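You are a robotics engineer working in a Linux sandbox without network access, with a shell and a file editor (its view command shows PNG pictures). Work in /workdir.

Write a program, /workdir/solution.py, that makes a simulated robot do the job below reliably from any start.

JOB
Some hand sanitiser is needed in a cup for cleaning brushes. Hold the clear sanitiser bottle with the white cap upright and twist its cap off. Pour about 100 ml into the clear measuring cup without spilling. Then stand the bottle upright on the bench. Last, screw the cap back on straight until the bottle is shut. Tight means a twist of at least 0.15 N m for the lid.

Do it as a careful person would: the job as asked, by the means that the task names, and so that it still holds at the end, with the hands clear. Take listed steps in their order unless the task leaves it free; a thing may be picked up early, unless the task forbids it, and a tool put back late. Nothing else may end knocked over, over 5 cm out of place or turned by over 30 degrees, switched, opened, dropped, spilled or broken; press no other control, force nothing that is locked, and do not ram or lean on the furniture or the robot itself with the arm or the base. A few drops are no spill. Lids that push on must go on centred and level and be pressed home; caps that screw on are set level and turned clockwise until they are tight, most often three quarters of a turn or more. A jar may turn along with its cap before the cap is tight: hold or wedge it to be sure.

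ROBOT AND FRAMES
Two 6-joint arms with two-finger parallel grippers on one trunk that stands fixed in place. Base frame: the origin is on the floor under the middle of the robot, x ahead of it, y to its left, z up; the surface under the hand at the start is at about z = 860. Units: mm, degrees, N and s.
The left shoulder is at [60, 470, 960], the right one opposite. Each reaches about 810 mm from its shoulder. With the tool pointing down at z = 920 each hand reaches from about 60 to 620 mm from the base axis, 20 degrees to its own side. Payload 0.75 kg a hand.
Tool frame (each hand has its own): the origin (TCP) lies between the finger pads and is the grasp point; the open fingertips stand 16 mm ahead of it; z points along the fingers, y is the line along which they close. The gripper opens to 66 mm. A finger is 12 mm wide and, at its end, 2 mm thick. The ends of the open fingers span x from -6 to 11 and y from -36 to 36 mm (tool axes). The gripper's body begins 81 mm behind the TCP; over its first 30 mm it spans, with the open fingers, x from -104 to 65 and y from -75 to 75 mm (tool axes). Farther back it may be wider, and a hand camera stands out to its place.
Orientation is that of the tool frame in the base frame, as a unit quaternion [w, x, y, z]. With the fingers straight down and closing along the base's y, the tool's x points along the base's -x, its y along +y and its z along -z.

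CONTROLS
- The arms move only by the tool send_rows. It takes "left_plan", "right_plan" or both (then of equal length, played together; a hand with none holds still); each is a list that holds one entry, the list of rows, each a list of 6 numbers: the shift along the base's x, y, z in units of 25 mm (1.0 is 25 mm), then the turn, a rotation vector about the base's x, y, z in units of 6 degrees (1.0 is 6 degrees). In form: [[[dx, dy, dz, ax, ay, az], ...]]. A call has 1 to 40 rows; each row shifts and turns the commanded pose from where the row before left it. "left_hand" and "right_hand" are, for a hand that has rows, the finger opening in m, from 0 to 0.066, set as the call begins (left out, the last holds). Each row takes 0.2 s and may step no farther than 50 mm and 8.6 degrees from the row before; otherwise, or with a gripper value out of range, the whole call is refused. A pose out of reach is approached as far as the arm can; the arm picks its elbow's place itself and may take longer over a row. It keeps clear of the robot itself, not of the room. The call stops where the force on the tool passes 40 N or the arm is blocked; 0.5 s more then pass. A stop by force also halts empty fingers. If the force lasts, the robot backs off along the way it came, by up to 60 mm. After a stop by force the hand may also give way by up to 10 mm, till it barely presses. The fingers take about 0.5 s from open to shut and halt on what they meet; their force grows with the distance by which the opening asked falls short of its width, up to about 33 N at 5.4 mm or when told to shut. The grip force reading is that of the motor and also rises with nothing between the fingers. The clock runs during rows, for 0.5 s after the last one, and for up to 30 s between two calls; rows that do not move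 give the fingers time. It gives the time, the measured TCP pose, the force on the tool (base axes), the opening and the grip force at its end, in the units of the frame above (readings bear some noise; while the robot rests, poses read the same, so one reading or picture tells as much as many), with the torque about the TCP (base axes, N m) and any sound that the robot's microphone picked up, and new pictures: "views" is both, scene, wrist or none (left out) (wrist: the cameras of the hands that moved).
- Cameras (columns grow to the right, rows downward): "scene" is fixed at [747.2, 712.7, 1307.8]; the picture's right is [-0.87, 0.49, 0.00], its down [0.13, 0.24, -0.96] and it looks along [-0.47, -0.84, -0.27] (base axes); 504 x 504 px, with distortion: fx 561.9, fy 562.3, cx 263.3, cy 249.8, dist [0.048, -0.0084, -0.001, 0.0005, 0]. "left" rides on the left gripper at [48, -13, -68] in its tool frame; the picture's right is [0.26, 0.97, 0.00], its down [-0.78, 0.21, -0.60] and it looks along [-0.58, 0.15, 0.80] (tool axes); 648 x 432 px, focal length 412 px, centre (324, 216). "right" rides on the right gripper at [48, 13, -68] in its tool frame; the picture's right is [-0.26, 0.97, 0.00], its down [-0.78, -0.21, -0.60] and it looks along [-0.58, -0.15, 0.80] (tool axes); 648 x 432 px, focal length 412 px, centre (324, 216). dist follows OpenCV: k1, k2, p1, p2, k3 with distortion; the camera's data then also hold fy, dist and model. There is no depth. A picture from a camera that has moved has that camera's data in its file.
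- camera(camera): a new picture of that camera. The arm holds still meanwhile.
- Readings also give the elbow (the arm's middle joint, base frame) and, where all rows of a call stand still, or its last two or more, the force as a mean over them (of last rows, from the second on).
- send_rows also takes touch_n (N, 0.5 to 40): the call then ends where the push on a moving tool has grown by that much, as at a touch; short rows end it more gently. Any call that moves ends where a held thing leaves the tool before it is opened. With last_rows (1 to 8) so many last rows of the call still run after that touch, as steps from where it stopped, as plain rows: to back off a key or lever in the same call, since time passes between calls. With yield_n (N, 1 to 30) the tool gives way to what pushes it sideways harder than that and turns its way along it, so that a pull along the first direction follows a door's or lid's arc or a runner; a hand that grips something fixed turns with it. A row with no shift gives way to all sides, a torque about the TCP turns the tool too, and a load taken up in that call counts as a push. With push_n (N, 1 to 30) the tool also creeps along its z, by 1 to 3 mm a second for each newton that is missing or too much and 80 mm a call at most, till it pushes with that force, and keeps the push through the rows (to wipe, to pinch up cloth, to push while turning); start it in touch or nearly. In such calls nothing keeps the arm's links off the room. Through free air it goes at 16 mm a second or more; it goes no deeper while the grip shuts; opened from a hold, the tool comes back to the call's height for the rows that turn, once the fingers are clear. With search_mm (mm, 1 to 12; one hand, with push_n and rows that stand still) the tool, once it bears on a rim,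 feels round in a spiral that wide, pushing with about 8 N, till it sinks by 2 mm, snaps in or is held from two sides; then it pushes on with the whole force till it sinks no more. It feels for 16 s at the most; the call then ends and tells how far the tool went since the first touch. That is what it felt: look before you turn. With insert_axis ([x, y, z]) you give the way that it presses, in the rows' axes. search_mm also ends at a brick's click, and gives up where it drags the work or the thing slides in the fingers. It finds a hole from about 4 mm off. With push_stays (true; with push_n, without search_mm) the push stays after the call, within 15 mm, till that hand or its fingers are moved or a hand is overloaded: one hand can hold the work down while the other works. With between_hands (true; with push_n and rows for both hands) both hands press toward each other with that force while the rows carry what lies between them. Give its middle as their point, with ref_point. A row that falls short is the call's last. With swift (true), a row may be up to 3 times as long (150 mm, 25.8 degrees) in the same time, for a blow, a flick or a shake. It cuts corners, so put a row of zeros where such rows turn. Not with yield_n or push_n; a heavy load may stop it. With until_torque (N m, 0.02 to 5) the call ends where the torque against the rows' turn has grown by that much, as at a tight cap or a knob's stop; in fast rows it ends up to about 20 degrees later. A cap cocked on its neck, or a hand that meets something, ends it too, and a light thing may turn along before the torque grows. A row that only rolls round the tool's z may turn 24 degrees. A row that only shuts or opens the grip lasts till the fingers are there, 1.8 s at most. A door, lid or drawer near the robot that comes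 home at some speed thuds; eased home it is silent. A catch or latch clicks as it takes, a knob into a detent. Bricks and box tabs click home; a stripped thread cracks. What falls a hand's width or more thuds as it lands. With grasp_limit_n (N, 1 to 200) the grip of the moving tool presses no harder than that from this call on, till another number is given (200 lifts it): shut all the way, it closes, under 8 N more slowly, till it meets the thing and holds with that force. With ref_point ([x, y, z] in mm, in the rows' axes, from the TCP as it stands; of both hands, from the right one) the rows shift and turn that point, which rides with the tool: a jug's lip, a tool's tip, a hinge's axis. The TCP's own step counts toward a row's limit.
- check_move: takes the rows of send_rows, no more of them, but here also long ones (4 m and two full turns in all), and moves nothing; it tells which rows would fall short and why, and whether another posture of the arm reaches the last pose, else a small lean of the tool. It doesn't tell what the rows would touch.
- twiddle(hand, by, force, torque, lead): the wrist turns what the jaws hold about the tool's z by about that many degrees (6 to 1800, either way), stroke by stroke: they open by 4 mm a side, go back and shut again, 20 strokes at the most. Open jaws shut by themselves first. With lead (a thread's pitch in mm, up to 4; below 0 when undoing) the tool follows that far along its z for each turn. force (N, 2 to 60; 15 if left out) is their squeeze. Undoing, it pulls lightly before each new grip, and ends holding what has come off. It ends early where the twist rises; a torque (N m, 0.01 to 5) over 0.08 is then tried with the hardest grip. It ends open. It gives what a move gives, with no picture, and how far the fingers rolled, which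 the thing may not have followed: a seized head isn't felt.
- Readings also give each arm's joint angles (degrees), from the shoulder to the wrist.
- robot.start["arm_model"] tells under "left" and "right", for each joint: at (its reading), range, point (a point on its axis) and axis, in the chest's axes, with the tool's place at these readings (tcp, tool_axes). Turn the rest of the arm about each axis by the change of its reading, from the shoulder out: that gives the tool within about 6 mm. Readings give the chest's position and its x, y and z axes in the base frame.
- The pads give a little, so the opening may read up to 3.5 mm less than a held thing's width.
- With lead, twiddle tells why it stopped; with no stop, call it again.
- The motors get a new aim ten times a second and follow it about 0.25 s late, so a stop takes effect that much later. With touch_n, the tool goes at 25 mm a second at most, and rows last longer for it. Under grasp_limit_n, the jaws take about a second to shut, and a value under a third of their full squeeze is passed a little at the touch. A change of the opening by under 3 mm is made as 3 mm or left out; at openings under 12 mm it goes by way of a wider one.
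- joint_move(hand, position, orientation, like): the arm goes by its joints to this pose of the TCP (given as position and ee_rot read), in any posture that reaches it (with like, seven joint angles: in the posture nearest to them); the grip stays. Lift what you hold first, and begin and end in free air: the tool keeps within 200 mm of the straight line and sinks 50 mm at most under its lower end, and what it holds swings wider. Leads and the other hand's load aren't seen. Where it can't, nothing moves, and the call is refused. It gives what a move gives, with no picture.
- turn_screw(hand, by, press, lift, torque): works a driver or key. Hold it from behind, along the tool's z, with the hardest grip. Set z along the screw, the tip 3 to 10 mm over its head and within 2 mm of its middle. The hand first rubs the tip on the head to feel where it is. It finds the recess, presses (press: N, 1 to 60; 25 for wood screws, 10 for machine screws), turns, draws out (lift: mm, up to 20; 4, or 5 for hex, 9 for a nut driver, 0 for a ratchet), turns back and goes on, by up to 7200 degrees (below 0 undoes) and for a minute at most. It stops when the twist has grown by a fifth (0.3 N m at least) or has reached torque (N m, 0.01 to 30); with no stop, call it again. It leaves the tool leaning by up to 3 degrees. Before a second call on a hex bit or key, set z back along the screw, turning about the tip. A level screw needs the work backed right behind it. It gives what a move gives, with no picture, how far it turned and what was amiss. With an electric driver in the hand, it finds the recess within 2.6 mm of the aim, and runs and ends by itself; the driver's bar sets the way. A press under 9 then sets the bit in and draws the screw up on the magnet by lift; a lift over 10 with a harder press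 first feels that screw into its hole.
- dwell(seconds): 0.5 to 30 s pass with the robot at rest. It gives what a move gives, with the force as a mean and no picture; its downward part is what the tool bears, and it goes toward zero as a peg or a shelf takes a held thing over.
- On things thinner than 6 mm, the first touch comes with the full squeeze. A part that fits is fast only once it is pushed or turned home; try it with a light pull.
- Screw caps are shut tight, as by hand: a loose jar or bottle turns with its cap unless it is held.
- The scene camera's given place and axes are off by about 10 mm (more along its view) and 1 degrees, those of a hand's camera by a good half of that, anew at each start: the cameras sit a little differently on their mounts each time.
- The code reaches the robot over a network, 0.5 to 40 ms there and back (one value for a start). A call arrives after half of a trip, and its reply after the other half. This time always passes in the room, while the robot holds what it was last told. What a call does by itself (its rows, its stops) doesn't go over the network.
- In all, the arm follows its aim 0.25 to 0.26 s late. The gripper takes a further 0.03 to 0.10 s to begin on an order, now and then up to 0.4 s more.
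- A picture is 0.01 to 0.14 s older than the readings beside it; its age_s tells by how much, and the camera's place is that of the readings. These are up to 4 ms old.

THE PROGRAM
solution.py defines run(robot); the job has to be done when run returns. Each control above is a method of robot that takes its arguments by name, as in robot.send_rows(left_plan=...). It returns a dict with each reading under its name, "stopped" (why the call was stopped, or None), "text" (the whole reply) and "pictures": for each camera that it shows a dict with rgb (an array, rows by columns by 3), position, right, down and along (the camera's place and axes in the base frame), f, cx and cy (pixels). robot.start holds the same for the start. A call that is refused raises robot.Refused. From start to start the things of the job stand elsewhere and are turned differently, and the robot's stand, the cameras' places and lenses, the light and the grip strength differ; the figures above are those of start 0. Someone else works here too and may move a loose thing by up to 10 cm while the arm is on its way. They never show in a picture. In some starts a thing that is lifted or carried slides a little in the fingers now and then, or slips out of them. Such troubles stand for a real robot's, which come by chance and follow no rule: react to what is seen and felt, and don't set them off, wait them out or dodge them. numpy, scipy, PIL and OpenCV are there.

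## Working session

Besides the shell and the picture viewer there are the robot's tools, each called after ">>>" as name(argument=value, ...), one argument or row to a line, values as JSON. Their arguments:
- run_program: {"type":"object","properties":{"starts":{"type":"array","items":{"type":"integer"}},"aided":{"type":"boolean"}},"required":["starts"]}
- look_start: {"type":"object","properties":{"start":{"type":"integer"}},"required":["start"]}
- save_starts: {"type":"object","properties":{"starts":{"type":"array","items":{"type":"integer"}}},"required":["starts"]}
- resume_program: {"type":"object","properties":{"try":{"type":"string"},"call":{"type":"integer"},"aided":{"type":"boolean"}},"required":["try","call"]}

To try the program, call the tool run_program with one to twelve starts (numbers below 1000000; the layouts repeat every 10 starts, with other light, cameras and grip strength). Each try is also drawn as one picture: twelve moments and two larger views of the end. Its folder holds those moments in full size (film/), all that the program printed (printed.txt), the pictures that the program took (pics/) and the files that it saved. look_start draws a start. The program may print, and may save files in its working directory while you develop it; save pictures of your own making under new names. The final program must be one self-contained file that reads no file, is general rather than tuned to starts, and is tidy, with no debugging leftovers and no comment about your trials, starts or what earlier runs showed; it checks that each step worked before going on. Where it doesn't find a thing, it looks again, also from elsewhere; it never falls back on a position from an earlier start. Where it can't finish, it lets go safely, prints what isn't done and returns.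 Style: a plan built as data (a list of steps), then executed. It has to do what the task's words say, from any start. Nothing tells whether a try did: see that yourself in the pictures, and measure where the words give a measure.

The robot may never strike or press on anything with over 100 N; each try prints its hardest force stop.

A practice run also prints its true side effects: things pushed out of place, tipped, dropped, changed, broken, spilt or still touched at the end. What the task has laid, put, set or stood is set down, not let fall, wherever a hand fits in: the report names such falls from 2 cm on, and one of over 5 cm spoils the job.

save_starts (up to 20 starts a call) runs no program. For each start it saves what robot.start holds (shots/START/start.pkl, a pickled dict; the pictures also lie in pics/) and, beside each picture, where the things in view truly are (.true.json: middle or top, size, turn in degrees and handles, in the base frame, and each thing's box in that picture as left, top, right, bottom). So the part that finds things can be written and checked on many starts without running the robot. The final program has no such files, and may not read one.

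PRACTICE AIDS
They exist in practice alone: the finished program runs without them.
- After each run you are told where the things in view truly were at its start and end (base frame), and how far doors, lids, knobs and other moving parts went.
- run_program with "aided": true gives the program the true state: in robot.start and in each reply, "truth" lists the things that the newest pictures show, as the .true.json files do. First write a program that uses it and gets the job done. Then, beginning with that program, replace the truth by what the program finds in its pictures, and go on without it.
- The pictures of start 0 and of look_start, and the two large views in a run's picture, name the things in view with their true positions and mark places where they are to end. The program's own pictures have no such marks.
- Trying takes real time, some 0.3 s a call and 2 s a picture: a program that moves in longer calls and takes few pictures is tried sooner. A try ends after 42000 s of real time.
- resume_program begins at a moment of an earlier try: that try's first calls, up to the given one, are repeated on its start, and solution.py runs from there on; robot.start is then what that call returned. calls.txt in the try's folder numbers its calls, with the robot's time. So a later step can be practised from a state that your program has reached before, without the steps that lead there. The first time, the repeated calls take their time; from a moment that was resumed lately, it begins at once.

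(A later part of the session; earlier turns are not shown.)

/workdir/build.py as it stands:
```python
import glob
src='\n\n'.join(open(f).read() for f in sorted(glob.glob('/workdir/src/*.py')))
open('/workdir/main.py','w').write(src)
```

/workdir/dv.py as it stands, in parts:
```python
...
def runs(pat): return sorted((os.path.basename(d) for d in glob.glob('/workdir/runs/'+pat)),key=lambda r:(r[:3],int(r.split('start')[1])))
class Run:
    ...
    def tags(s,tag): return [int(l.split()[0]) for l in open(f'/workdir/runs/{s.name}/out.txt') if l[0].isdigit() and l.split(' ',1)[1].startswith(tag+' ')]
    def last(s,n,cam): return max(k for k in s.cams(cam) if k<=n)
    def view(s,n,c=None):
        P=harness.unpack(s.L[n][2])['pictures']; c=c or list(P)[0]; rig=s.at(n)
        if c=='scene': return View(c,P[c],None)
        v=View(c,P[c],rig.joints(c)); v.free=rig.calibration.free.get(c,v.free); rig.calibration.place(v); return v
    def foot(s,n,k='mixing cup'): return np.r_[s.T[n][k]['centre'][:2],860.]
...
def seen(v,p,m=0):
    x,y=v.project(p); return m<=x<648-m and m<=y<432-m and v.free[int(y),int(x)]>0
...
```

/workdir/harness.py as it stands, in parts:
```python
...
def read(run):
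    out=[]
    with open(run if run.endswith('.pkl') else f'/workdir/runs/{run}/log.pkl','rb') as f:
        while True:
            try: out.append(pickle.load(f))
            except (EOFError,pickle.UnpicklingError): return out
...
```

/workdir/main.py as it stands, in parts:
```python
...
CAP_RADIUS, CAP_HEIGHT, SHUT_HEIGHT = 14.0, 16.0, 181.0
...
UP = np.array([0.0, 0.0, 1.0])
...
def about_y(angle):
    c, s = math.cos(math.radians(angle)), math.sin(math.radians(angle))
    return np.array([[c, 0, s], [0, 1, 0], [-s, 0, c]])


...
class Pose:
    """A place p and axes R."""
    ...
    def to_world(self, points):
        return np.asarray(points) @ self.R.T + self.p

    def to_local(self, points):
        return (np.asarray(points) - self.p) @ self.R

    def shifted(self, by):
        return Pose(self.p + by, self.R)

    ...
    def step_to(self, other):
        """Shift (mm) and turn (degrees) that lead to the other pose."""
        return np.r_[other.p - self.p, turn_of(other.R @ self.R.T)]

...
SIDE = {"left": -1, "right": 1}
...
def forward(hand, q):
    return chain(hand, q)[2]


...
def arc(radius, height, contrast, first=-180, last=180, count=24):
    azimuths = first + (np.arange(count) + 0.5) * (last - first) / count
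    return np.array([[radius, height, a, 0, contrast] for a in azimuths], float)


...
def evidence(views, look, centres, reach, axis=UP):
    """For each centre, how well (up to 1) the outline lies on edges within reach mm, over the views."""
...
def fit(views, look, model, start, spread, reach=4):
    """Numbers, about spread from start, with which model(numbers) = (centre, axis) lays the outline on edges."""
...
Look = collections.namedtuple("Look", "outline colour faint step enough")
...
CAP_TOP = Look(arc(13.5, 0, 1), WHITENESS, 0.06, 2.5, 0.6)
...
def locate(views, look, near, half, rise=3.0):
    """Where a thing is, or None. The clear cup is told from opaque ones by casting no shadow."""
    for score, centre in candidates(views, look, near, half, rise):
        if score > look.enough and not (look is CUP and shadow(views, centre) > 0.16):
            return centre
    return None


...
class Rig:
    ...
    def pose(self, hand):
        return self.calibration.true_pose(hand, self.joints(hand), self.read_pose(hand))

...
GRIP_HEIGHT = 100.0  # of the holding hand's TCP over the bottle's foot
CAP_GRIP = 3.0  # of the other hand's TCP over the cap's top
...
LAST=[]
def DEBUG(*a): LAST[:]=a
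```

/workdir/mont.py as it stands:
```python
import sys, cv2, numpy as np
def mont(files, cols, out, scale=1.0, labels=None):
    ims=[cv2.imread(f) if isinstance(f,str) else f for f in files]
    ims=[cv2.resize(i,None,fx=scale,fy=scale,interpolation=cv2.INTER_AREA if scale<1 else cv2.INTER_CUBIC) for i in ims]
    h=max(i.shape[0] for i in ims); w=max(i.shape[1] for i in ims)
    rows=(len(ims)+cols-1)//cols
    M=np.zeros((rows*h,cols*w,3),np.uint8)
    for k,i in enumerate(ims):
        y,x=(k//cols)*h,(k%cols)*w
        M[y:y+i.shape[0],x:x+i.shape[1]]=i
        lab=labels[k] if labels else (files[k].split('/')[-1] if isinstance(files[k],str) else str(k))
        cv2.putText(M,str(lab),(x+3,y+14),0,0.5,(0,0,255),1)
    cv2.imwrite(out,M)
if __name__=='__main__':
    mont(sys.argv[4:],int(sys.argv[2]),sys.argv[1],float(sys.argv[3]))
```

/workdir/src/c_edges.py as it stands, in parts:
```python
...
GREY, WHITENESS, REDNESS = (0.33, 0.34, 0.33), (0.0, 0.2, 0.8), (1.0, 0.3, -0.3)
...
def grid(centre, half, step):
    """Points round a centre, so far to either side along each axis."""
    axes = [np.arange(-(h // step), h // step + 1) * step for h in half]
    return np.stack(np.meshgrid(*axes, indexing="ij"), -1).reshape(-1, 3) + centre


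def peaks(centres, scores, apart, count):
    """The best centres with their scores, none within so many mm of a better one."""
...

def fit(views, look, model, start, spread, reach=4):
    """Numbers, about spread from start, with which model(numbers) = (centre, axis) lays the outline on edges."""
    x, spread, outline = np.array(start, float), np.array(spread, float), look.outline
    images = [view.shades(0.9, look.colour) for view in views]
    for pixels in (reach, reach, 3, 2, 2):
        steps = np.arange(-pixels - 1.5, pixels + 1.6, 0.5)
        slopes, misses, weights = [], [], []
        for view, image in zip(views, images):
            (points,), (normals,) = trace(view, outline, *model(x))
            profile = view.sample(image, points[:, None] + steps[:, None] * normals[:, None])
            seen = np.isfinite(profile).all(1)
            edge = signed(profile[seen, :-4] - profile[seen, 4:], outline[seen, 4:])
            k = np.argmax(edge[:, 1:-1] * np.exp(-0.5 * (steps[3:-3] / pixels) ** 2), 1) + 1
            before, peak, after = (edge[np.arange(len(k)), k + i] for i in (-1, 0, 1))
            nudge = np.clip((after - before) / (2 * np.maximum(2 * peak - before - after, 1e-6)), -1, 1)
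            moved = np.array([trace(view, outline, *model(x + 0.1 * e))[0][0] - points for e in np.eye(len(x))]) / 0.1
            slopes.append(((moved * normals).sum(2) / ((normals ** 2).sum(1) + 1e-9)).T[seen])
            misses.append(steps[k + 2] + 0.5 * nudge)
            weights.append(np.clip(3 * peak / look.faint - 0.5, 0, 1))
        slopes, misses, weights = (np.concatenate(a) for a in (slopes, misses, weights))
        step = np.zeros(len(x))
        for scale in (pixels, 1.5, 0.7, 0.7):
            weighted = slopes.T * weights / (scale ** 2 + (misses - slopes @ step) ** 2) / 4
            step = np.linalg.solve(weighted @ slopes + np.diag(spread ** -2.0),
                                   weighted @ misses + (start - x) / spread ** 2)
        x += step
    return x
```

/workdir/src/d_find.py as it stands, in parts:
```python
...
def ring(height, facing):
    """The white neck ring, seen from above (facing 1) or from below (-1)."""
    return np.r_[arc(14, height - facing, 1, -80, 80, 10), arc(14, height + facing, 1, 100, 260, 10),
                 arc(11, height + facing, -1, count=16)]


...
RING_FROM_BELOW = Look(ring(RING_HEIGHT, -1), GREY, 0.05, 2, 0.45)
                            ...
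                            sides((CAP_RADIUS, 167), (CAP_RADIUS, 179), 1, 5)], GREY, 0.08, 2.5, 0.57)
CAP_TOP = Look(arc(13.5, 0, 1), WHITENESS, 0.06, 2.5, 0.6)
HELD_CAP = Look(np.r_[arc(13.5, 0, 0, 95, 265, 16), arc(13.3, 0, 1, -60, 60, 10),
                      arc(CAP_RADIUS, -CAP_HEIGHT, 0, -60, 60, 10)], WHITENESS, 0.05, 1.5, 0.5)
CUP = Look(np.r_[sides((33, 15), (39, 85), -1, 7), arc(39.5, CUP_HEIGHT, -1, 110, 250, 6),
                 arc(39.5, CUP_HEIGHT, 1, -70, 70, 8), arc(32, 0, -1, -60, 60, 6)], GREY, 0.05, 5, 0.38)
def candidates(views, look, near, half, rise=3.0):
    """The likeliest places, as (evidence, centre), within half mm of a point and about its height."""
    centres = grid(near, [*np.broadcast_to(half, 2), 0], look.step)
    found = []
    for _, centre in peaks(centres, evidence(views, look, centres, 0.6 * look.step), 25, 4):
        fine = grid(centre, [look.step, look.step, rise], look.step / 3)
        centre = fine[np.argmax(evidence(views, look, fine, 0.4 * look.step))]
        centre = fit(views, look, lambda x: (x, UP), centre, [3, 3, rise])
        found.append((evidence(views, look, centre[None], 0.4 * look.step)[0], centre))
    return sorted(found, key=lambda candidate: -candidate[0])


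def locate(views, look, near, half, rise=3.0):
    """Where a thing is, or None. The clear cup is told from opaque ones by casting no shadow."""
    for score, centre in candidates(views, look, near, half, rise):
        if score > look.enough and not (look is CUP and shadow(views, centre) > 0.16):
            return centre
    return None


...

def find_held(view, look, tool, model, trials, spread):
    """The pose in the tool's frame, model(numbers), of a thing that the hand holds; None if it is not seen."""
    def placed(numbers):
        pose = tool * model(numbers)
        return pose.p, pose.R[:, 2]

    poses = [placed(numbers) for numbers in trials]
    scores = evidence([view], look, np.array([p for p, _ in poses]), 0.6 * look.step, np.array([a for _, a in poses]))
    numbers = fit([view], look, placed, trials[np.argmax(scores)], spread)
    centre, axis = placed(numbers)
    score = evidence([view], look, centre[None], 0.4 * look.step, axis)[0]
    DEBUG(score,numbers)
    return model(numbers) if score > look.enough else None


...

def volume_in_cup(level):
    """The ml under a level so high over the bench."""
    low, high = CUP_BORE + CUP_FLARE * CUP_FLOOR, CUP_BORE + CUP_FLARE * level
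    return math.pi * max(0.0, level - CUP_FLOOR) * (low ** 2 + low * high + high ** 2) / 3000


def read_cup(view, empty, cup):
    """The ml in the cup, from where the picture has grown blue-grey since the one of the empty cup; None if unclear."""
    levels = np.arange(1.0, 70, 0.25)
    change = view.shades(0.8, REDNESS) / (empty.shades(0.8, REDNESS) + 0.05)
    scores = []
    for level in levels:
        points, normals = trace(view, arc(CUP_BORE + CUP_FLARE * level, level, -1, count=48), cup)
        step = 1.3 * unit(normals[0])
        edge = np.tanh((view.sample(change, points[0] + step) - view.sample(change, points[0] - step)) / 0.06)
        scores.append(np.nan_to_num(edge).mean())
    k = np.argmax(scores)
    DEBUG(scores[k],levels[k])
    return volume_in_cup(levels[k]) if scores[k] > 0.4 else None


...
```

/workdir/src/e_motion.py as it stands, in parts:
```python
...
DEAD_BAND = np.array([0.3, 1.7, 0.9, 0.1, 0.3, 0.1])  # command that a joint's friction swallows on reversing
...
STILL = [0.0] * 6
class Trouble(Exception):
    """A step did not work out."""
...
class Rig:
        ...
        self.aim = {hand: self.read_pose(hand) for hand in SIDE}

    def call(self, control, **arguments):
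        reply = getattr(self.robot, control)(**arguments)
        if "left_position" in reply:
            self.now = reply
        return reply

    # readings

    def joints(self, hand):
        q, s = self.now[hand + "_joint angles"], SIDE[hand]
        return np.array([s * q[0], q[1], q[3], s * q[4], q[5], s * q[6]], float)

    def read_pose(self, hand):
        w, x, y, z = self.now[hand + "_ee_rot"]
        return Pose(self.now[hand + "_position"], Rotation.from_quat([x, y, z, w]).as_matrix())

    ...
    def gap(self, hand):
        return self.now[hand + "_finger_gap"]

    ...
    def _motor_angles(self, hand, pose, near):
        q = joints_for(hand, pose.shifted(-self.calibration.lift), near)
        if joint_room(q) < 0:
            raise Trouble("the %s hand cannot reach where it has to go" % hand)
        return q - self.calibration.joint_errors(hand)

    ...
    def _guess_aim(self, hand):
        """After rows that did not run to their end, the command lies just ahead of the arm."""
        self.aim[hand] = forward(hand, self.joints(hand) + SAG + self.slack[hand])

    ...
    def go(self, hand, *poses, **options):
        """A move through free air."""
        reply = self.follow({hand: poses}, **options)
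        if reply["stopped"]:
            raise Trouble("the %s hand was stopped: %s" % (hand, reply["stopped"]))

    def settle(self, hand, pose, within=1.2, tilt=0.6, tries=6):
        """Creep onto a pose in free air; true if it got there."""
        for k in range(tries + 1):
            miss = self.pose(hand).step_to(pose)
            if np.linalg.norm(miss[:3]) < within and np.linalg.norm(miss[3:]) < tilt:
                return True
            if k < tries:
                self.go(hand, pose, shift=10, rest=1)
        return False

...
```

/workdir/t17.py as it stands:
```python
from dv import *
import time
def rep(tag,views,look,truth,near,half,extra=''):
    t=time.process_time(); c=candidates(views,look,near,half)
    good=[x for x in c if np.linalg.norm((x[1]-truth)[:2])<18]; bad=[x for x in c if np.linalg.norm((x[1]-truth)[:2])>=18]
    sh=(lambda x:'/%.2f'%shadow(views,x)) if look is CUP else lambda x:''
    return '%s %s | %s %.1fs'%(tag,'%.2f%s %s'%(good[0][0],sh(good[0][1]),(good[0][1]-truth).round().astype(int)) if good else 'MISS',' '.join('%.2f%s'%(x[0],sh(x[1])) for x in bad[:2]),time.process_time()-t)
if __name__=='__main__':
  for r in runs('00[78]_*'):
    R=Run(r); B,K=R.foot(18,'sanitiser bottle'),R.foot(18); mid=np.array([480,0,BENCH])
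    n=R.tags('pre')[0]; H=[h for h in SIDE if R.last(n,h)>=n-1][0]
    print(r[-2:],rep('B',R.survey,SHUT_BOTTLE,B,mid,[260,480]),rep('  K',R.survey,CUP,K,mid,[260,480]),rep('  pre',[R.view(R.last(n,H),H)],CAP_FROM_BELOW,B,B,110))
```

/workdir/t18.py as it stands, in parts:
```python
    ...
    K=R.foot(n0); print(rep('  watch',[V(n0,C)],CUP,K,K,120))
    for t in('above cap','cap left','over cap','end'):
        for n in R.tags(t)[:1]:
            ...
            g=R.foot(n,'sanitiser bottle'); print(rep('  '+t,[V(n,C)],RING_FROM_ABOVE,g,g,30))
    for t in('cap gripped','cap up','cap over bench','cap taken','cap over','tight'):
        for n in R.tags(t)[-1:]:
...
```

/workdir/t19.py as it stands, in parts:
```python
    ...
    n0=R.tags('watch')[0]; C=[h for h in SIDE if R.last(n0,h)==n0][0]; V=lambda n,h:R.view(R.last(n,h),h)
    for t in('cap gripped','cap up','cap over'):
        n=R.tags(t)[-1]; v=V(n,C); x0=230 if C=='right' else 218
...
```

View /workdir/view/a.png

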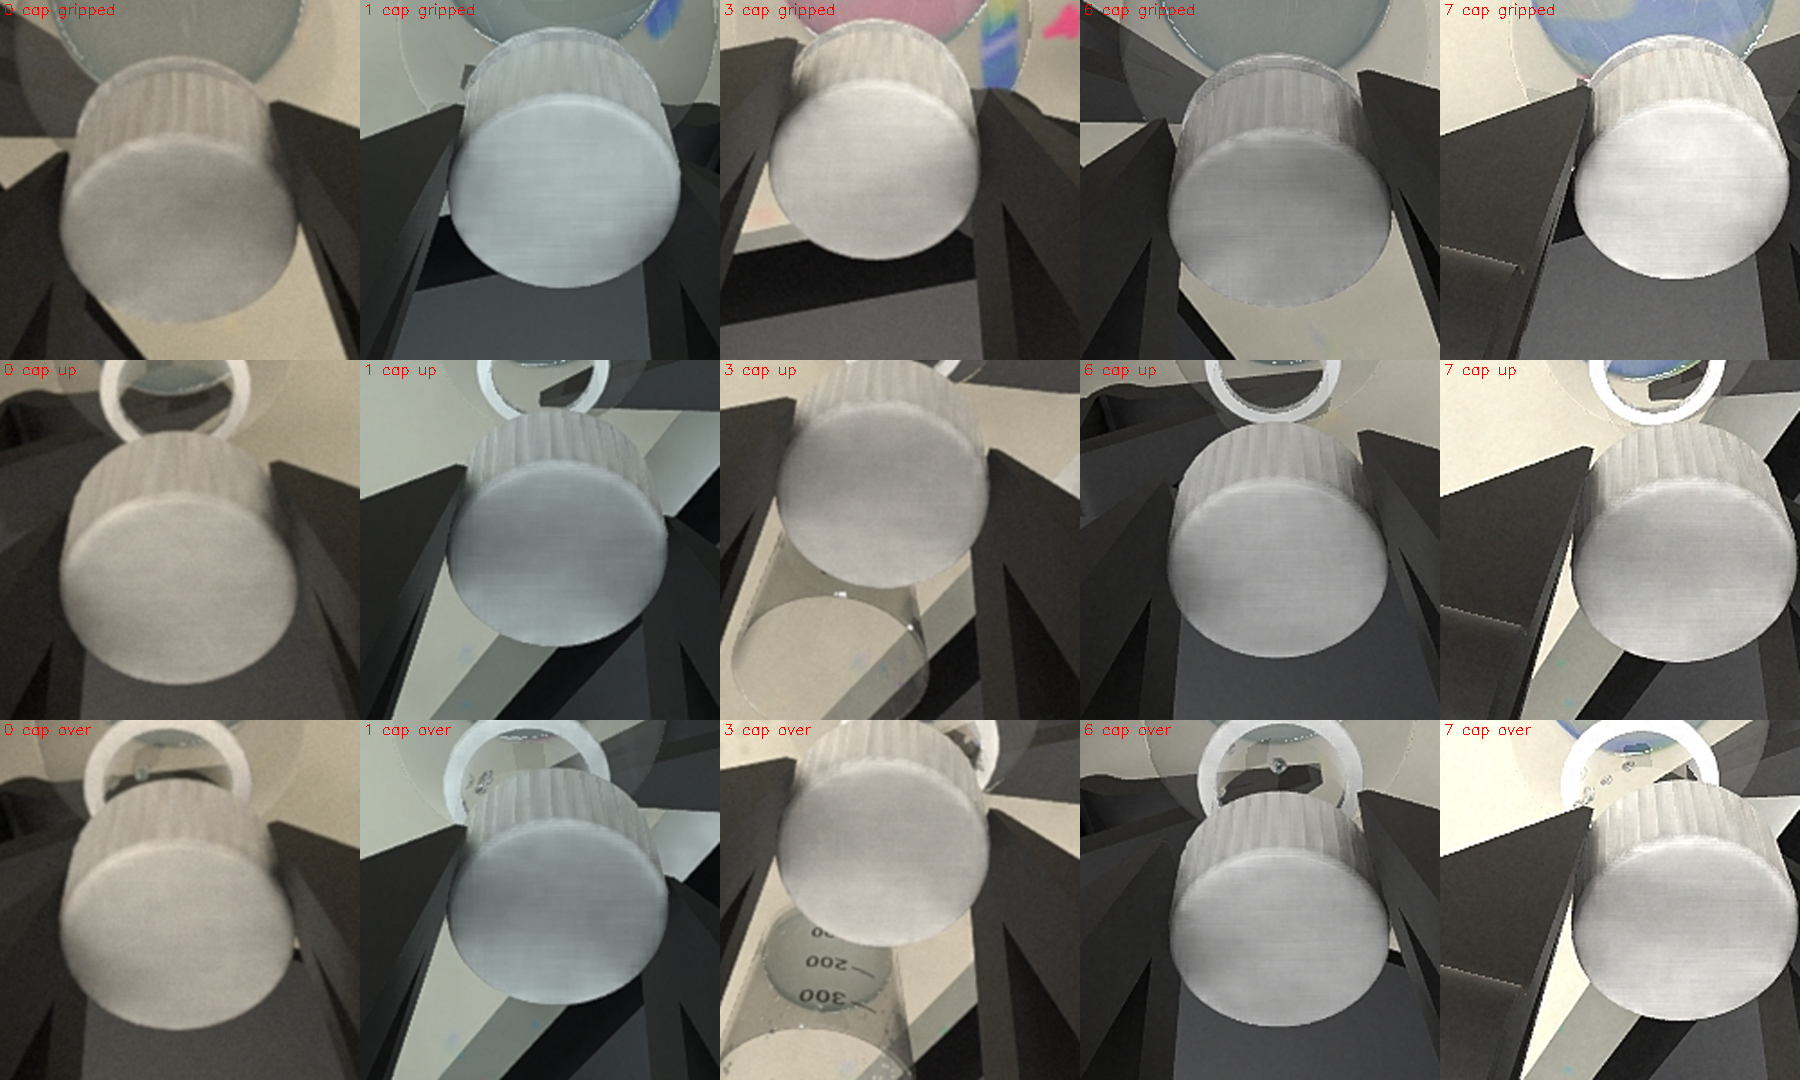

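```bash
cd /workdir && cat > t20.py <<'E'
from dv import *
import main
from scipy import optimize
S=[]
for r in runs('007_*'):
    R=Run(r)
    if not R.tags('watch'): continue
    n0=R.tags('watch')[0]; C=[h for h in SIDE if R.last(n0,h)==n0][0]; V=lambda n,h:R.view(R.last(n,h),h)
    for t,t0 in(('cap gripped','above cap'),('cap up',0),('cap over bench',0),('cap taken','over cap'),('cap over',0)):
        for n in R.tags(t)[-1:]:
            w=None
            if t0:
                m=R.tags(t0)[0]; g=np.array(R.T[m]['lid']['centre'])+UP*8; w=locate([V(m,C)],CAP_TOP,g,20)+np.subtract(R.T[n]['lid']['centre'],R.T[m]['lid']['centre'])
            v=V(n,C); tool=R.rig.pose(C); S.append((r[-1]+t,v,tool,None if w is None else tool.to_local(w)))
def look(rf,hb,ri,ro): return Look(np.r_[arc(rf,-0.5,0,80,280,20),arc(ri,0,-1,-55,55,8),arc(ro,-1,1,-55,55,8),arc(14,-hb,0,-65,65,14)],(.6,.3,.1),0.04,1.0,0.5)
def one(L,v,tool,tilt=0.01):
    def placed(x): P=tool*Pose(x[:3],about_y(180+x[3])); return P.p,P.R[:,2]
    T=np.array([[x,y,z,0] for x in np.arange(-8,11,.7) for y in(-1,0,1) for z in np.arange(-5,12,.7)]); 
    s=evidence([v],L,tool.to_world(T[:,:3]),0.5,-tool.R[:,2]); x=fit([v],L,placed,T[np.argmax(s)],[3,1,3,tilt],3)
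    return x,evidence([v],L,placed(x)[0][None],0.3,placed(x)[1])[0]
if __name__=='__main__':
  for p in[(13.7,15,12.5,13.9),(13.7,14.5,12.5,13.9),(13.7,15.5,12.5,13.9),(13.7,16,12.5,13.9),(13.7,15,12,13.9),(13.7,15,13,13.9),(13.7,15,12.5,13.5),(13.7,15,12.5,14.3),(13.4,15,12.5,13.9),(14,15,12.5,13.9)]:
    X=[one(look(*p),v,tool) for _,v,tool,_ in S]; print(p,'%.3f'%np.mean([s for _,s in X]),np.mean([x[:3]-w for (x,_),(_,_,_,w) in zip(X,S) if w is not None],0))
  for name,v,tool,w in S: print(name,*one(look(13.7,15,12.5,13.9),v,tool),'|',*one(look(13.7,15,12.5,13.9),v,tool,8),w)
E
python t20.py
```

```text
(13.7, 15, 12.5, 13.9) 0.752 [-0.7  0.1  0.8]
(13.7, 14.5, 12.5, 13.9) 0.737 [-0.5  0.1  0.6]
(13.7, 15.5, 12.5, 13.9) 0.754 [-1.   0.1  1.2]
(13.7, 16, 12.5, 13.9) 0.745 [-1.1  0.   1.2]
(13.7, 15, 12, 13.9) 0.724 [-0.7  0.1  0.8]
(13.7, 15, 13, 13.9) 0.743 [-1.1  0.   1.2]
(13.7, 15, 12.5, 13.5) 0.763 [-0.6  0.1  0.7]
(13.7, 15, 12.5, 14.3) 0.660 [-0.7  0.1  0.8]
(13.4, 15, 12.5, 13.9) 0.748 [-0.3  0.1 -0. ]
(14, 15, 12.5, 13.9) 0.746 [-1.1  0.1  1.7]
0cap gripped [ 1.2 -1.1  1.7  0. ] 0.7315905660538589 | [ 1.1 -1.2  1.6  1.2] 0.7361015430981898 [ 2.  -1.7  1.5]
0cap up [ 0.5 -1.   1.4 -0. ] 0.794891444524963 | [ 0.6 -1.   1.4 -0.8] 0.7729186848578248 None
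0cap over bench [ 0.2 -0.8  1.6  0. ] 0.7207697283122467 | [ 0.1 -0.8  1.6  1. ] 0.7179822078243252 None
0cap taken [ 0.4 -1.   3.2  0. ] 0.7913271177047086 | [ 0.3 -0.9  3.1  1.2] 0.7795347127596889 [ 1.6 -1.1  1.8]
0cap over [ 1.  -1.3  3.6 -0. ] 0.7636643758943429 | [ 0.9 -1.3  3.6  0.3] 0.7699742910959422 None
1cap gripped [4.8 0.2 4.7 0. ] 0.7331560511109767 | [4.7 0.2 4.6 0.7] 0.7285378494033694 [4.5 0.2 4.1]
1cap up [ 2.1  0.3  8.  -0. ] 0.7890188767739423 | [ 2.1  0.3  8.1 -0.5] 0.7901255184860544 None
1cap over [ 2.1  0.2  8.2 -0. ] 0.8070659949298601 | [ 2.2  0.2  8.3 -0.4] 0.8062173321250115 None
3cap gripped [-4.3  0.4  5.5  0. ] 0.7163409690979646 | [-4.3  0.4  5.4  0.7] 0.7218705190594787 [-3.8  1.1  4.8]
3cap up [ 0.3  0.2  7.6 -0. ] 0.7016929232501279 | [ 0.3  0.2  7.7 -0.3] 0.7017091584640233 None
3cap over [ 0.4  0.6  7.5 -0. ] 0.7973320643209106 | [ 0.4  0.6  7.6 -0.3] 0.7947193663577388 None
6cap gripped [-4.7  1.   1.5  0. ] 0.7277557519681735 | [-4.8  1.   1.4  0.8] 0.7422307851838608 [-4.1  0.9  1.4]
6cap up [-3.9  1.4  3.1  0. ] 0.786216429037085 | [-4.   1.4  3.1  0.8] 0.780018974398172 None
6cap over bench [-3.6  1.4  4.2  0. ] 0.6987237779066726 | [-3.8  1.5  4.2  1.3] 0.6896768290846342 None
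6cap taken [-5.2  1.4  3.3  0. ] 0.725707545941899 | [-5.2  1.5  3.2  1.1] 0.730691216557949 [-4.1  0.8  1.9]
6cap over [-4.8  1.3  2.6  0. ] 0.7885760712891027 | [-4.8  1.3  2.5  0.8] 0.7838072387838769 None
7cap gripped [1.7 0.6 2.7 0. ] 0.7249185565661886 | [1.6 0.6 2.7 1. ] 0.7232517522019203 [2.8 0.6 1.1]
7cap up [ 2.4  0.5 -2.7  0. ] 0.7455896134567699 | [ 2.4  0.5 -2.7  0.2] 0.7567750389617033 None
7cap over [ 2.6  0.7 -2.7  0. ] 0.7426616505572955 | [ 2.6  0.7 -2.8  0.9] 0.7695717733552028 None
```

```bash
cd /workdir && python - <<'E'
p='/workdir/src/d_find.py'; s=open(p).read()
a=s.index('HELD_CAP ='); b=s.index('CUP = Look')
s=s[:a]+'''HELD_CAP = Look(np.r_[arc(13.4, -0.5, 0, 80, 280, 20), arc(12.5, 0, -1, -55, 55, 8), arc(13.6, -1, 1, -55, 55, 8),
                      arc(CAP_RADIUS, -15, 0, -65, 65, 14)], REDNESS, 0.04, 1, 0.55)
'''+s[b:]
s=s.replace("arc(14, height - facing, 1, -80, 80, 10), arc(14, height + facing, 1, 100, 260, 10)","arc(13.7, height - facing, 1, -80, 80, 10), arc(13.7, height + facing, 1, 100, 260, 10)").replace("arc(11, height + facing","arc(10.7, height + facing")
s=s.replace("WHITENESS, 0.06, 2.5, 0.6)","WHITENESS, 0.06, 2.5, 0.74)")
a=s.index('def find_held'); b=s.index('def volume_in_cup')
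s=s[:a]+'''def find_held(view, look, tool, model, usual, trials, spread):
    """The pose in the tool's frame, model(numbers), of a thing that the hand holds; None if it is not seen."""
    def placed(numbers):
        pose = tool * model(numbers)
        return pose.p, pose.R[:, 2]

    def score(several, reach):
        centres, axes = np.array([placed(numbers) for numbers in several]).swapaxes(0, 1)
        return evidence([view], look, centres, reach * look.step, axes)

    fits = [fit([view], look, placed, numbers, spread, usual) for _, numbers in peaks(trials, score(trials, 0.6), 3, 4)]
    scores = score(fits, 0.4)
    DEBUG(scores.max(),fits[np.argmax(scores)])
    return model(fits[np.argmax(scores)]) if scores.max() > look.enough else None


def bottle_in_hand(view, tool):
    """The bottle's foot in the level tool that holds it; it may have slid and swivelled between the pads."""
    def model(numbers):
        height, swivel, sideways, ahead = numbers
        return Pose([0, sideways, ahead], about_y(swivel - 90)) * Pose(-UP * height)

    trials = np.insert(grid([115, 0, 0], [27, 24, 3], 1.5), 3, 0, 1)
    return find_held(view, RING_FROM_BELOW, tool, model, [GRIP_HEIGHT, 0, 0, 0], trials, [15, 6, 3, 3])


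def cap_in_hand(view, tool):
    """The top of the cap in the tool that holds it from above."""
    def model(numbers):
        return Pose(numbers[:3], about_y(180 + numbers[3]))

    trials = np.concatenate([np.insert(grid([1, 0, 4], [9, 1, 8], 1), 3, tilt, 1) for tilt in range(-20, 21, 10)])
    return find_held(view, HELD_CAP, tool, model, [1, 0, CAP_GRIP, 0], trials, [5, 2, 5, 10])


'''+s[b:]
open(p,'w').write(s)
p='/workdir/src/c_edges.py'; s=open(p).read()
s=s.replace('''def fit(views, look, model, start, spread, reach=4):
    """Numbers, about spread from start, with which model(numbers) = (centre, axis) lays the outline on edges."""
    x, spread, outline = np.array(start, float), np.array(spread, float), look.outline
''','''def fit(views, look, model, start, spread, usual):
    """Numbers near start, and about spread from usual, for which model(numbers) = (centre, axis) suits the edges."""
    x, spread, outline = np.array(start, float), np.array(spread, float), look.outline
''').replace("(reach, reach, 3, 2, 2)","(4, 3, 2, 2)").replace("(start - x) / spread","(usual - x) / spread")
open(p,'w').write(s)
p='/workdir/src/d_find.py'; s=open(p).read()
s=s.replace("lambda x: (x, UP), centre, [3, 3, rise])","lambda x: (x, UP), centre, [3, 3, rise], np.r_[centre[:2], near[2]])")
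open(p,'w').write(s)
E
python build.py; python t18.py | grep -v "above cap\|over cap\|cap left\|  end" | cut -c1-90 | head -70
cat > t21.py <<'E'
from dv import *
for r in ('007_start0','007_start6','007_start1','007_start7'):
    R=Run(r); n0=R.tags('watch')[0]; C=[h for h in SIDE if R.last(n0,h)==n0][0]; V=lambda n,h:R.view(R.last(n,h),h)
    E=V(R.tags('55')[0],C); K=candidates([E],CUP,R.foot(n0),20)[0][1]; o=[]
    for n in sorted(R.tags('pour')+R.tags('wait')+R.tags('back')):
        x=read_cup(V(n,C),E,K); o.append('%.2f@%.1f'%tuple(LAST))
    print(r,*o,x)
E
python t21.py
```

```text
007_start0
  watch 0.42/0.04 [-3  0  1] | 0.23/-0.04 0.19/0.01 0.1s
  cap up 0.70 [-2  1  0] | 0.20 0.15 0.0s
  held cap gripped 0.77 [ 2.8 -0.7 -0.7  2.2] true tilt 0 tool 0.3
  held cap up 0.80 [ 1.  -0.9  0.7 -0.9] true tilt 1 tool 0.2
  held cap over bench 0.76 [ 0.7 -0.7  0.8 -0.1] true tilt 0 tool 0.2
  held cap taken 0.79 [ 0.9 -0.9  2.3  0.1] true tilt 0 tool 0.2
  held cap over 0.80 [ 1.4 -1.2  2.8 -0.4] true tilt 1 tool 0.5
  held tight 0.78 [ 3.3 -0.2 -0.2  2.3] true tilt 1 tool 0.7
  bottle gripped 0.70 [93.4 -1.8  1.2 -0.3] true h 95 0
  bottle lifted 0.60 [98.3  0.9  0.9 -1.9] true h 99 1
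  bottle over W 0.76 [98.8 -3.2  0.3 -2.8] true h 101 1
  bottle released 0.54 [117.2  -4.2   0.   -0.5] true h 121 0
  bottle regripped 0.73 [97.4 -0.7  1.6 -0.6] true h 99 1
  bottle by cup 0.74 [98.2  0.8  0.5 -1.4] true h 99 1
  bottle 55 0.73 [98.3 -0.   0.7 -1.2] true h 94 56
  bottle pour 0.43 [94.6 -2.9  2.1  1.3] true h 88 89
  bottle back 0.55 [98.3  0.8  0.6 -1.8] true h 98 1
007_start1
  watch 0.49/0.00 [ 4 -9  0] | 0.48/0.00 0.42/0.00 0.1s
  cap up 0.73 [ 5 -1  1] | 0.26 0.20 0.1s
  held cap gripped 0.77 [ 5.3  0.   3.7 -0.3] true tilt 1 tool 0.4
  held cap up 0.77 [ 2.7  0.2  7.  -1.2] true tilt 1 tool 1.4
  held cap over 0.81 [ 2.7  0.1  7.3 -1.1] true tilt 1 tool 0.1
  held tight 0.28 [ 9.4  0.7  9.9 11. ] true tilt 90 tool 0.2
  bottle gripped 0.77 [99.7  1.2 -0.3  0.3] true h 103 0
  bottle lifted 0.72 [98.8  1.  -0.1 -0.3] true h 102 1
  bottle over W 0.73 [98.5  1.2 -0.1 -0.4] true h 103 0
  bottle released 0.82 [130.2  -0.5  -0.6   0.7] true h 132 0
  bottle regripped 0.82 [98.8  1.2  1.1 -0.2] true h 103 1
  bottle by cup 0.78 [98.6  1.2 -0.3 -0.2] true h 102 1
  bottle 55 0.68 [98.1  0.7  0.2 -0.1] true h 96 55
  bottle pour 0.34 [104.8   1.1  -0.4   0. ] true h 91 88
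  bottle back 0.73 [98.9  1.3 -0.1 -0.3] true h 102 1
007_start3
  watch MISS | 0.27/0.00 0.26/0.00 0.1s
  cap up 0.59 [-4  1  0] | 0.30 0.14 0.1s
  held cap gripped 0.77 [-2.5 -0.1  2.4  2.7] true tilt 1 tool 0.5
  held cap up 0.72 [ 0.8  0.2  6.5 -0.9] true tilt 2 tool 0.9
  held cap over 0.78 [ 1.   0.5  6.5 -0.9] true tilt 2 tool 0.3
  held tight 0.43 [ 2.  -0.7  0.2 11.6] true tilt 180 tool 0.2
  bottle gripped 0.80 [96.5 -1.9 -1.  -1.6] true h 98 1
  bottle lifted 0.66 [97.8  1.7 -0.9 -1.7] true h 99 3
  bottle over W 0.80 [97.9  1.7 -1.1 -1.6] true h 99 2
  bottle released 0.59 [116.6  -6.    1.1  -0.3] true h 122 0
  bottle regripped 0.80 [96.8 -1.1 -1.  -1. ] true h 100 0
  bottle by cup 0.83 [97.3  1.6 -0.8 -1.7] true h 99 2
  bottle 55 0.53 [98.5  1.  -0.3 -1.3] true h 95 55
  bottle pour 0.31 [111.5   1.5  -0.7   2. ] true h 90 88
  bottle back 0.66 [97.8  1.4 -1.2 -1.7] true h 100 3
007_start6
  watch 0.49/0.06 [ 5 -4  1] | 0.47/0.06 0.29/-0.02 0.1s
  cap up 0.87 [-2 -2 -1] | 0.18 0.12 0.1s
  held cap gripped 0.76 [-4.3  1.   0.6 -0.3] true tilt 0 tool 0.5
  held cap up 0.78 [-3.3  1.5  2.1 -0.5] true tilt 0 tool 0.5
  held cap over bench 0.68 [-3.   1.5  3.1 -0.6] true tilt 0 tool 0.3
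  held cap taken 0.74 [-4.6  1.6  2.3 -0. ] true tilt 0 tool 0.1
  held cap over 0.79 [-4.2  1.4  1.7 -0.2] true tilt 0 tool 0.1
  held tight 0.67 [-8.5 -0.1 -2.2  3.6] true tilt 3 tool 0.5
  bottle gripped 0.83 [98.1  2.8  2.1  3.3] true h 100 1
  bottle lifted 0.82 [100.1   0.4   0.4   1.9] true h 103 3
  bottle over W 0.76 [105.5  -1.    0.4   1.6] true h 107 4
  bottle released 0.77 [119.3   0.5   0.2   7.4] true h 119 0
  bottle regripped 0.85 [97.   3.   0.7  3.4] true h 99 0
  bottle by cup 0.82 [100.2   0.2   0.5   1.8] true h 103 3
  bottle 55 0.74 [100.9   0.    0.6   1.5] true h 97 55
  bottle pour 0.21 [116.   -8.    0.8  -0.9] true h 88 88
  bottle back 0.82 [99.8  0.2  0.3  1.8] true h 103 3
007_start7
  watch 0.50/0.00 [ 4 -1  3] | 0.29/0.00 0.28/-0.04 0.1s
007_start0 0.10@54.2 0.15@1.0 0.16@1.0 0.20@1.0 0.19@1.0 0.23@1.0 0.22@1.0 0.23@1.0 0.26@1.0 0.45@1.0 0.50@1.0 0.74@1.0 0.79@15.2 0.93@18.2 51.49919310221109
007_start6 0.08@67.5 0.08@56.0 0.10@55.2 0.07@56.8 0.08@66.8 0.11@59.8 0.11@59.5 0.13@67.5 0.14@57.0 0.12@1.0 0.16@1.0 0.54@1.0 0.53@9.5 0.73@11.2 28.829963782324047
007_start1 0.15@61.0 0.15@61.0 0.17@28.0 0.20@60.8 0.21@62.0 0.24@60.2 0.22@61.8 0.21@61.5 0.19@61.0 0.19@1.0 0.20@61.0 0.20@60.5 0.25@21.5 0.60@4.2 6.896029131748202
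007_start7 0.16@29.8 0.18@28.8 0.20@28.8 0.20@39.8 0.21@39.8 0.26@29.2 0.25@29.0 0.28@62.0 0.28@28.8 0.28@62.5 0.36@27.0 0.29@61.5 0.52@12.8 0.64@16.2 44.946533512742114
```

```bash
cd /workdir && cat build.py && python - <<'E'
p='/workdir/src/d_find.py'; s=open(p).read()
s=s.replace("    DEBUG(scores.max(),fits[np.argmax(scores)])\n","    DEBUG('held %.2f' % scores.max(), fits[np.argmax(scores)])  #D\n")
s=s.replace("    DEBUG(scores[k],levels[k])\n","    DEBUG('level %.2f@%.1f' % (scores[k], levels[k]))  #D\n")
s=s.replace('''    for score, centre in candidates(views, look, near, half, rise):
''','''    for score, centre in candidates(views, look, near, half, rise):
        DEBUG('locate', [k for k, v in globals().items() if v is look], '%.2f' % score, centre, centre - near)  #D
''')
s=s.replace('''def read_cup(view, empty, cup):
    """The ml in the cup, from where the picture has grown blue-grey since the one of the empty cup; None if unclear."""
    levels = np.arange(1.0, 70, 0.25)
''','''def read_cup(view, empty, cup, least):
    """The ml in the cup, known to be least or more, or None: its surface has turned the picture blue-grey."""
    levels = [level for level in np.arange(1.0, 70, 0.25) if volume_in_cup(level) >= least]
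''')
open(p,'w').write(s)

p='/workdir/src/e_motion.py'; s=open(p).read()
a=s.index('    def call(self'); b=s.index('    # readings')
s=s[:a]+'''    def call(self, control, **arguments):
        try:
            reply = getattr(self.robot, control)(**arguments)
        except self.robot.Refused as refusal:
            raise Trouble("the robot refused: %s" % refusal) from refusal
        if "left_position" in reply:
            self.now = reply
        return reply

'''+s[b:]
a=s.index('    def settle(')
s=s[:a]+'''    def settle(self, hand, pose, beside=1.0, height=2.0, tilt=0.7, tries=6):
        """Creep onto a pose in free air, as near as so many tries get."""
        for _ in range(tries):
            miss = self.pose(hand).step_to(pose)
            level = abs(miss[2]) < height
            DEBUG('settle', hand, miss)  #D
            if level and math.hypot(*miss[:2]) < beside and np.linalg.norm(miss[3:]) < tilt:
                return
            self.go(hand, pose.shifted(-UP * miss[2] * level), shift=10, rest=1)
        DEBUG('unsettled', hand, self.pose(hand).step_to(pose))  #D

    def swing(self, hand, pose):
        """Go to a pose joint by joint, which may pass a straight wrist."""
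        q, s = self._motor_angles(hand, pose, None), SIDE[hand]
        slack = np.sign(q - self.joints(hand)) * DEAD_BAND / 2
        aim = forward(hand, q)
        x, y, z, w = Rotation.from_matrix(aim.R).as_quat().tolist()
        like = np.array([s * q[0], q[1], 0, q[2], s * q[3], q[4], s * q[5]]).tolist()
        reply = self.call("joint_move", hand=hand, position=aim.p.tolist(), orientation=[w, x, y, z], like=like)
        self.aim[hand], self.slack[hand] = aim, slack
        if reply["stopped"]:
            self._guess_aim(hand)
            raise Trouble("the %s arm was stopped: %s" % (hand, reply["stopped"]))

    def _plain_rows(self, hand, rows, **options):
        """Send rows as they are, for moves in touch with something."""
        before = self.joints(hand)
        reply = self.call("send_rows", **{hand + "_plan": [rows]}, **options)
        moved = self.joints(hand) - before
        self.slack[hand] = np.where(np.abs(moved) > 0.2, np.sign(moved) * DEAD_BAND / 2, self.slack[hand])
        self._guess_aim(hand)
        return reply

    def press(self, hand, distance, force=3, **options):
        """Creep up (down, if the distance is negative) for about so far, or till the tool bears with that force."""
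        before = self.pose(hand).p[2]
        self._plain_rows(hand, [STILL] * min(40, math.ceil(abs(distance) / 3)), push_n=force,
                         insert_axis=[0, 0, 1 if distance > 0 else -1], **options)
        DEBUG('press', hand, distance, '%.1f' % (self.pose(hand).p[2] - before), self.now[hand + '_wrist_force'])  #D
        return self.pose(hand).p[2] - before

    def roll(self, hand, to, pace, rise=0.0, **options):
        """Turn the last joint alone to an angle, by so many degrees a row."""
        by = to - self.joints(hand)[5]
        n = min(40, math.ceil(abs(by) / pace + 1e-6))
        row = [0.0, 0.0, rise / n / 25, *(self.aim[hand].R[:, 2] * by / n / 6).tolist()]
        return self._plain_rows(hand, [row] * n, **options)

    def fingers(self, hand, opening):
        self.call("send_rows", **{hand + "_plan": [[STILL] * 3], hand + "_hand": opening / 1000})
        return self.gap(hand)

    def twist(self, hand):
        """The torque about the tool's own axis, in N m."""
        return abs(self.read_pose(hand).R[:, 2] @ self.now[hand + "_wrist_torque"])
'''
open(p,'w').write(s)
E
python - <<'E'
import sys; sys.path.insert(0,'/workdir')
import harness
L=harness.read('007_start0')
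for n,(name,kw,r) in enumerate(L):
    if 'until_torque' in kw: print(n,r['stopped'],r['right_wrist_torque'],r['right_joint angles'],r['right_position'])
print([k for k in L[5][2]])
E
grep -n "rolled\|tight\|cap on\|cap over " runs/007_start0/out.txt | cut -c1-260 | tail -12
```

```text
import glob
src='\n\n'.join(open(f).read() for f in sorted(glob.glob('/workdir/src/*.py')))
open('/workdir/main.py','w').write(src)
200 None [-0.21, 0.09, 0.04] [55.6, 22.7, 0.0, 57.2, -0.4, 100.1, -98.1] [324.7, -86.5, 1066.7]
202 None [-0.04, -0.03, 0.02] [55.5, 22.7, 0.0, 57.9, -0.4, 99.4, -34.1] [325.3, -86.0, 1063.5]
204 None [0.05, 0.04, 0.04] [55.7, 22.6, 0.0, 58.7, -0.9, 98.6, 29.7] [325.6, -85.7, 1059.6]
206 None [0.27, -0.19, 0.05] [55.9, 22.6, 0.0, 58.7, -1.4, 99.0, 94.2] [325.0, -87.2, 1059.9]
208 None [0.18, -0.19, 0.03] [55.9, 22.6, 0.0, 58.2, -1.4, 99.6, 158.3] [324.5, -87.9, 1062.8]
214 None [-0.53, 0.25, 0.02] [55.1, 22.2, 0.0, 62.3, 0.3, 95.9, -98.9] [325.3, -87.4, 1044.1]
216 None [-0.48, 0.43, 0.09] [55.1, 21.7, 0.0, 63.2, 0.4, 94.8, -34.8] [325.5, -87.1, 1043.4]
218 None [-0.06, 0.32, 0.07] [55.2, 21.3, 0.0, 63.9, -0.3, 94.0, 29.7] [326.7, -87.7, 1042.7]
220 None [0.18, 0.24, 0.23] [55.4, 21.4, 0.0, 64.0, -0.8, 94.5, 93.2] [325.7, -89.1, 1042.3]
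222 stopped in row 5 (right hand): the torque grew by the amount asked; the commanded pose is now the measured one [-0.35, 0.11, -0.35] [55.5, 21.4, 0.0, 64.0, -0.7, 94.7, 113.9] [324.7, -89.2, 1042.2]
['stopped', 'text', 'taken', 'truth', 'pictures']
85:199 cap on t 174.4 ('san', 323, -85, 949, -74, 1) ('lid', 325, -85, 1057, -120, 1) ('l', [320.3, -86.1, 959.6], 50.8, 0.8, 0.04) ('r', [322.8, -84.4, 1068.2], 26.0, -2.4, -0.02)
87:201 rolled -98 t 176.6 ('san', 323, -85, 949, -74, 1) ('lid', 325, -87, 1057, 177, 1) ('l', [320.2, -86.1, 959.6], 50.8, 1.1, 0.05) ('r', [323.1, -83.4, 1067.4], 26.0, 6.2, 0.04)
89:203 rolled -34 t 178.7 ('san', 323, -85, 949, -74, 1) ('lid', 324, -87, 1054, 113, 1) ('l', [320.3, -86.1, 959.6], 50.8, 1.5, 0.1) ('r', [323.7, -82.9, 1064.2], 26.0, 1.8, 0.02)
91:205 rolled 30 t 180.8 ('san', 323, -85, 949, -74, 1) ('lid', 323, -86, 1050, 49, 1) ('l', [320.4, -86.1, 959.6], 50.8, 1.4, 0.04) ('r', [324.0, -82.6, 1060.3], 26.0, -0.5, 0.04)
93:207 rolled 94 t 183.0 ('san', 323, -85, 949, -74, 1) ('lid', 322, -85, 1050, -15, 1) ('l', [320.4, -86.1, 959.6], 50.8, 1.8, 0.04) ('r', [323.4, -84.1, 1060.5], 26.0, -8.7, 0.05)
95:209 rolled 158 t 185.2 ('san', 323, -85, 949, -74, 1) ('lid', 324, -85, 1053, -79, 1) ('l', [320.4, -86.1, 959.6], 50.8, 1.6, 0.06) ('r', [322.9, -84.8, 1063.4], 26.0, -5.6, 0.03)
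97:215 rolled -99 t 199.2 ('san', 323, -85, 950, -74, 2) ('lid', 325, -87, 1036, -126, 2) ('l', [320.8, -86.1, 959.7], 50.6, -1.2, -0.12) ('r', [323.7, -84.3, 1044.8], 26.2, 9.9, 0.02)
99:217 rolled -35 t 201.4 ('san', 323, -85, 950, -74, 2) ('lid', 324, -87, 1036, 170, 2) ('l', [320.7, -86.1, 959.7], 50.6, -0.9, 0.0) ('r', [323.9, -84.0, 1044.1], 26.2, 11.0, 0.09)
101:219 rolled 30 t 203.5 ('san', 323, -85, 950, -74, 2) ('lid', 324, -87, 1035, 105, 2) ('l', [320.7, -86.1, 959.7], 50.6, -1.8, -0.04) ('r', [325.1, -84.6, 1043.4], 26.0, 5.3, 0.07)
103:221 rolled 93 t 205.7 ('san', 323, -85, 950, -74, 2) ('lid', 323, -87, 1034, 42, 2) ('l', [320.1, -86.4, 959.8], 50.6, -1.5, -0.12) ('r', [324.1, -86.0, 1043.0], 26.2, 0.4, 0.23)
106:223 rolled 114 t 207.1 ('san', 322, -86, 950, -74, 1) ('lid', 323, -86, 1034, 30, 1) ('l', [319.5, -86.6, 959.9], 50.6, 1.2, 0.29) ('r', [323.1, -86.1, 1042.9], 26.4, 3.8, -0.35)
107:225 tight t 207.1 ('san', 322, -86, 950, -74, 1) ('lid', 323, -86, 1034, 30, 1) ('l', [319.5, -86.6, 959.9], 50.6, 1.2, 0.29) ('r', [323.1, -86.1, 1042.9], 26.4, 3.8, -0.35)
```

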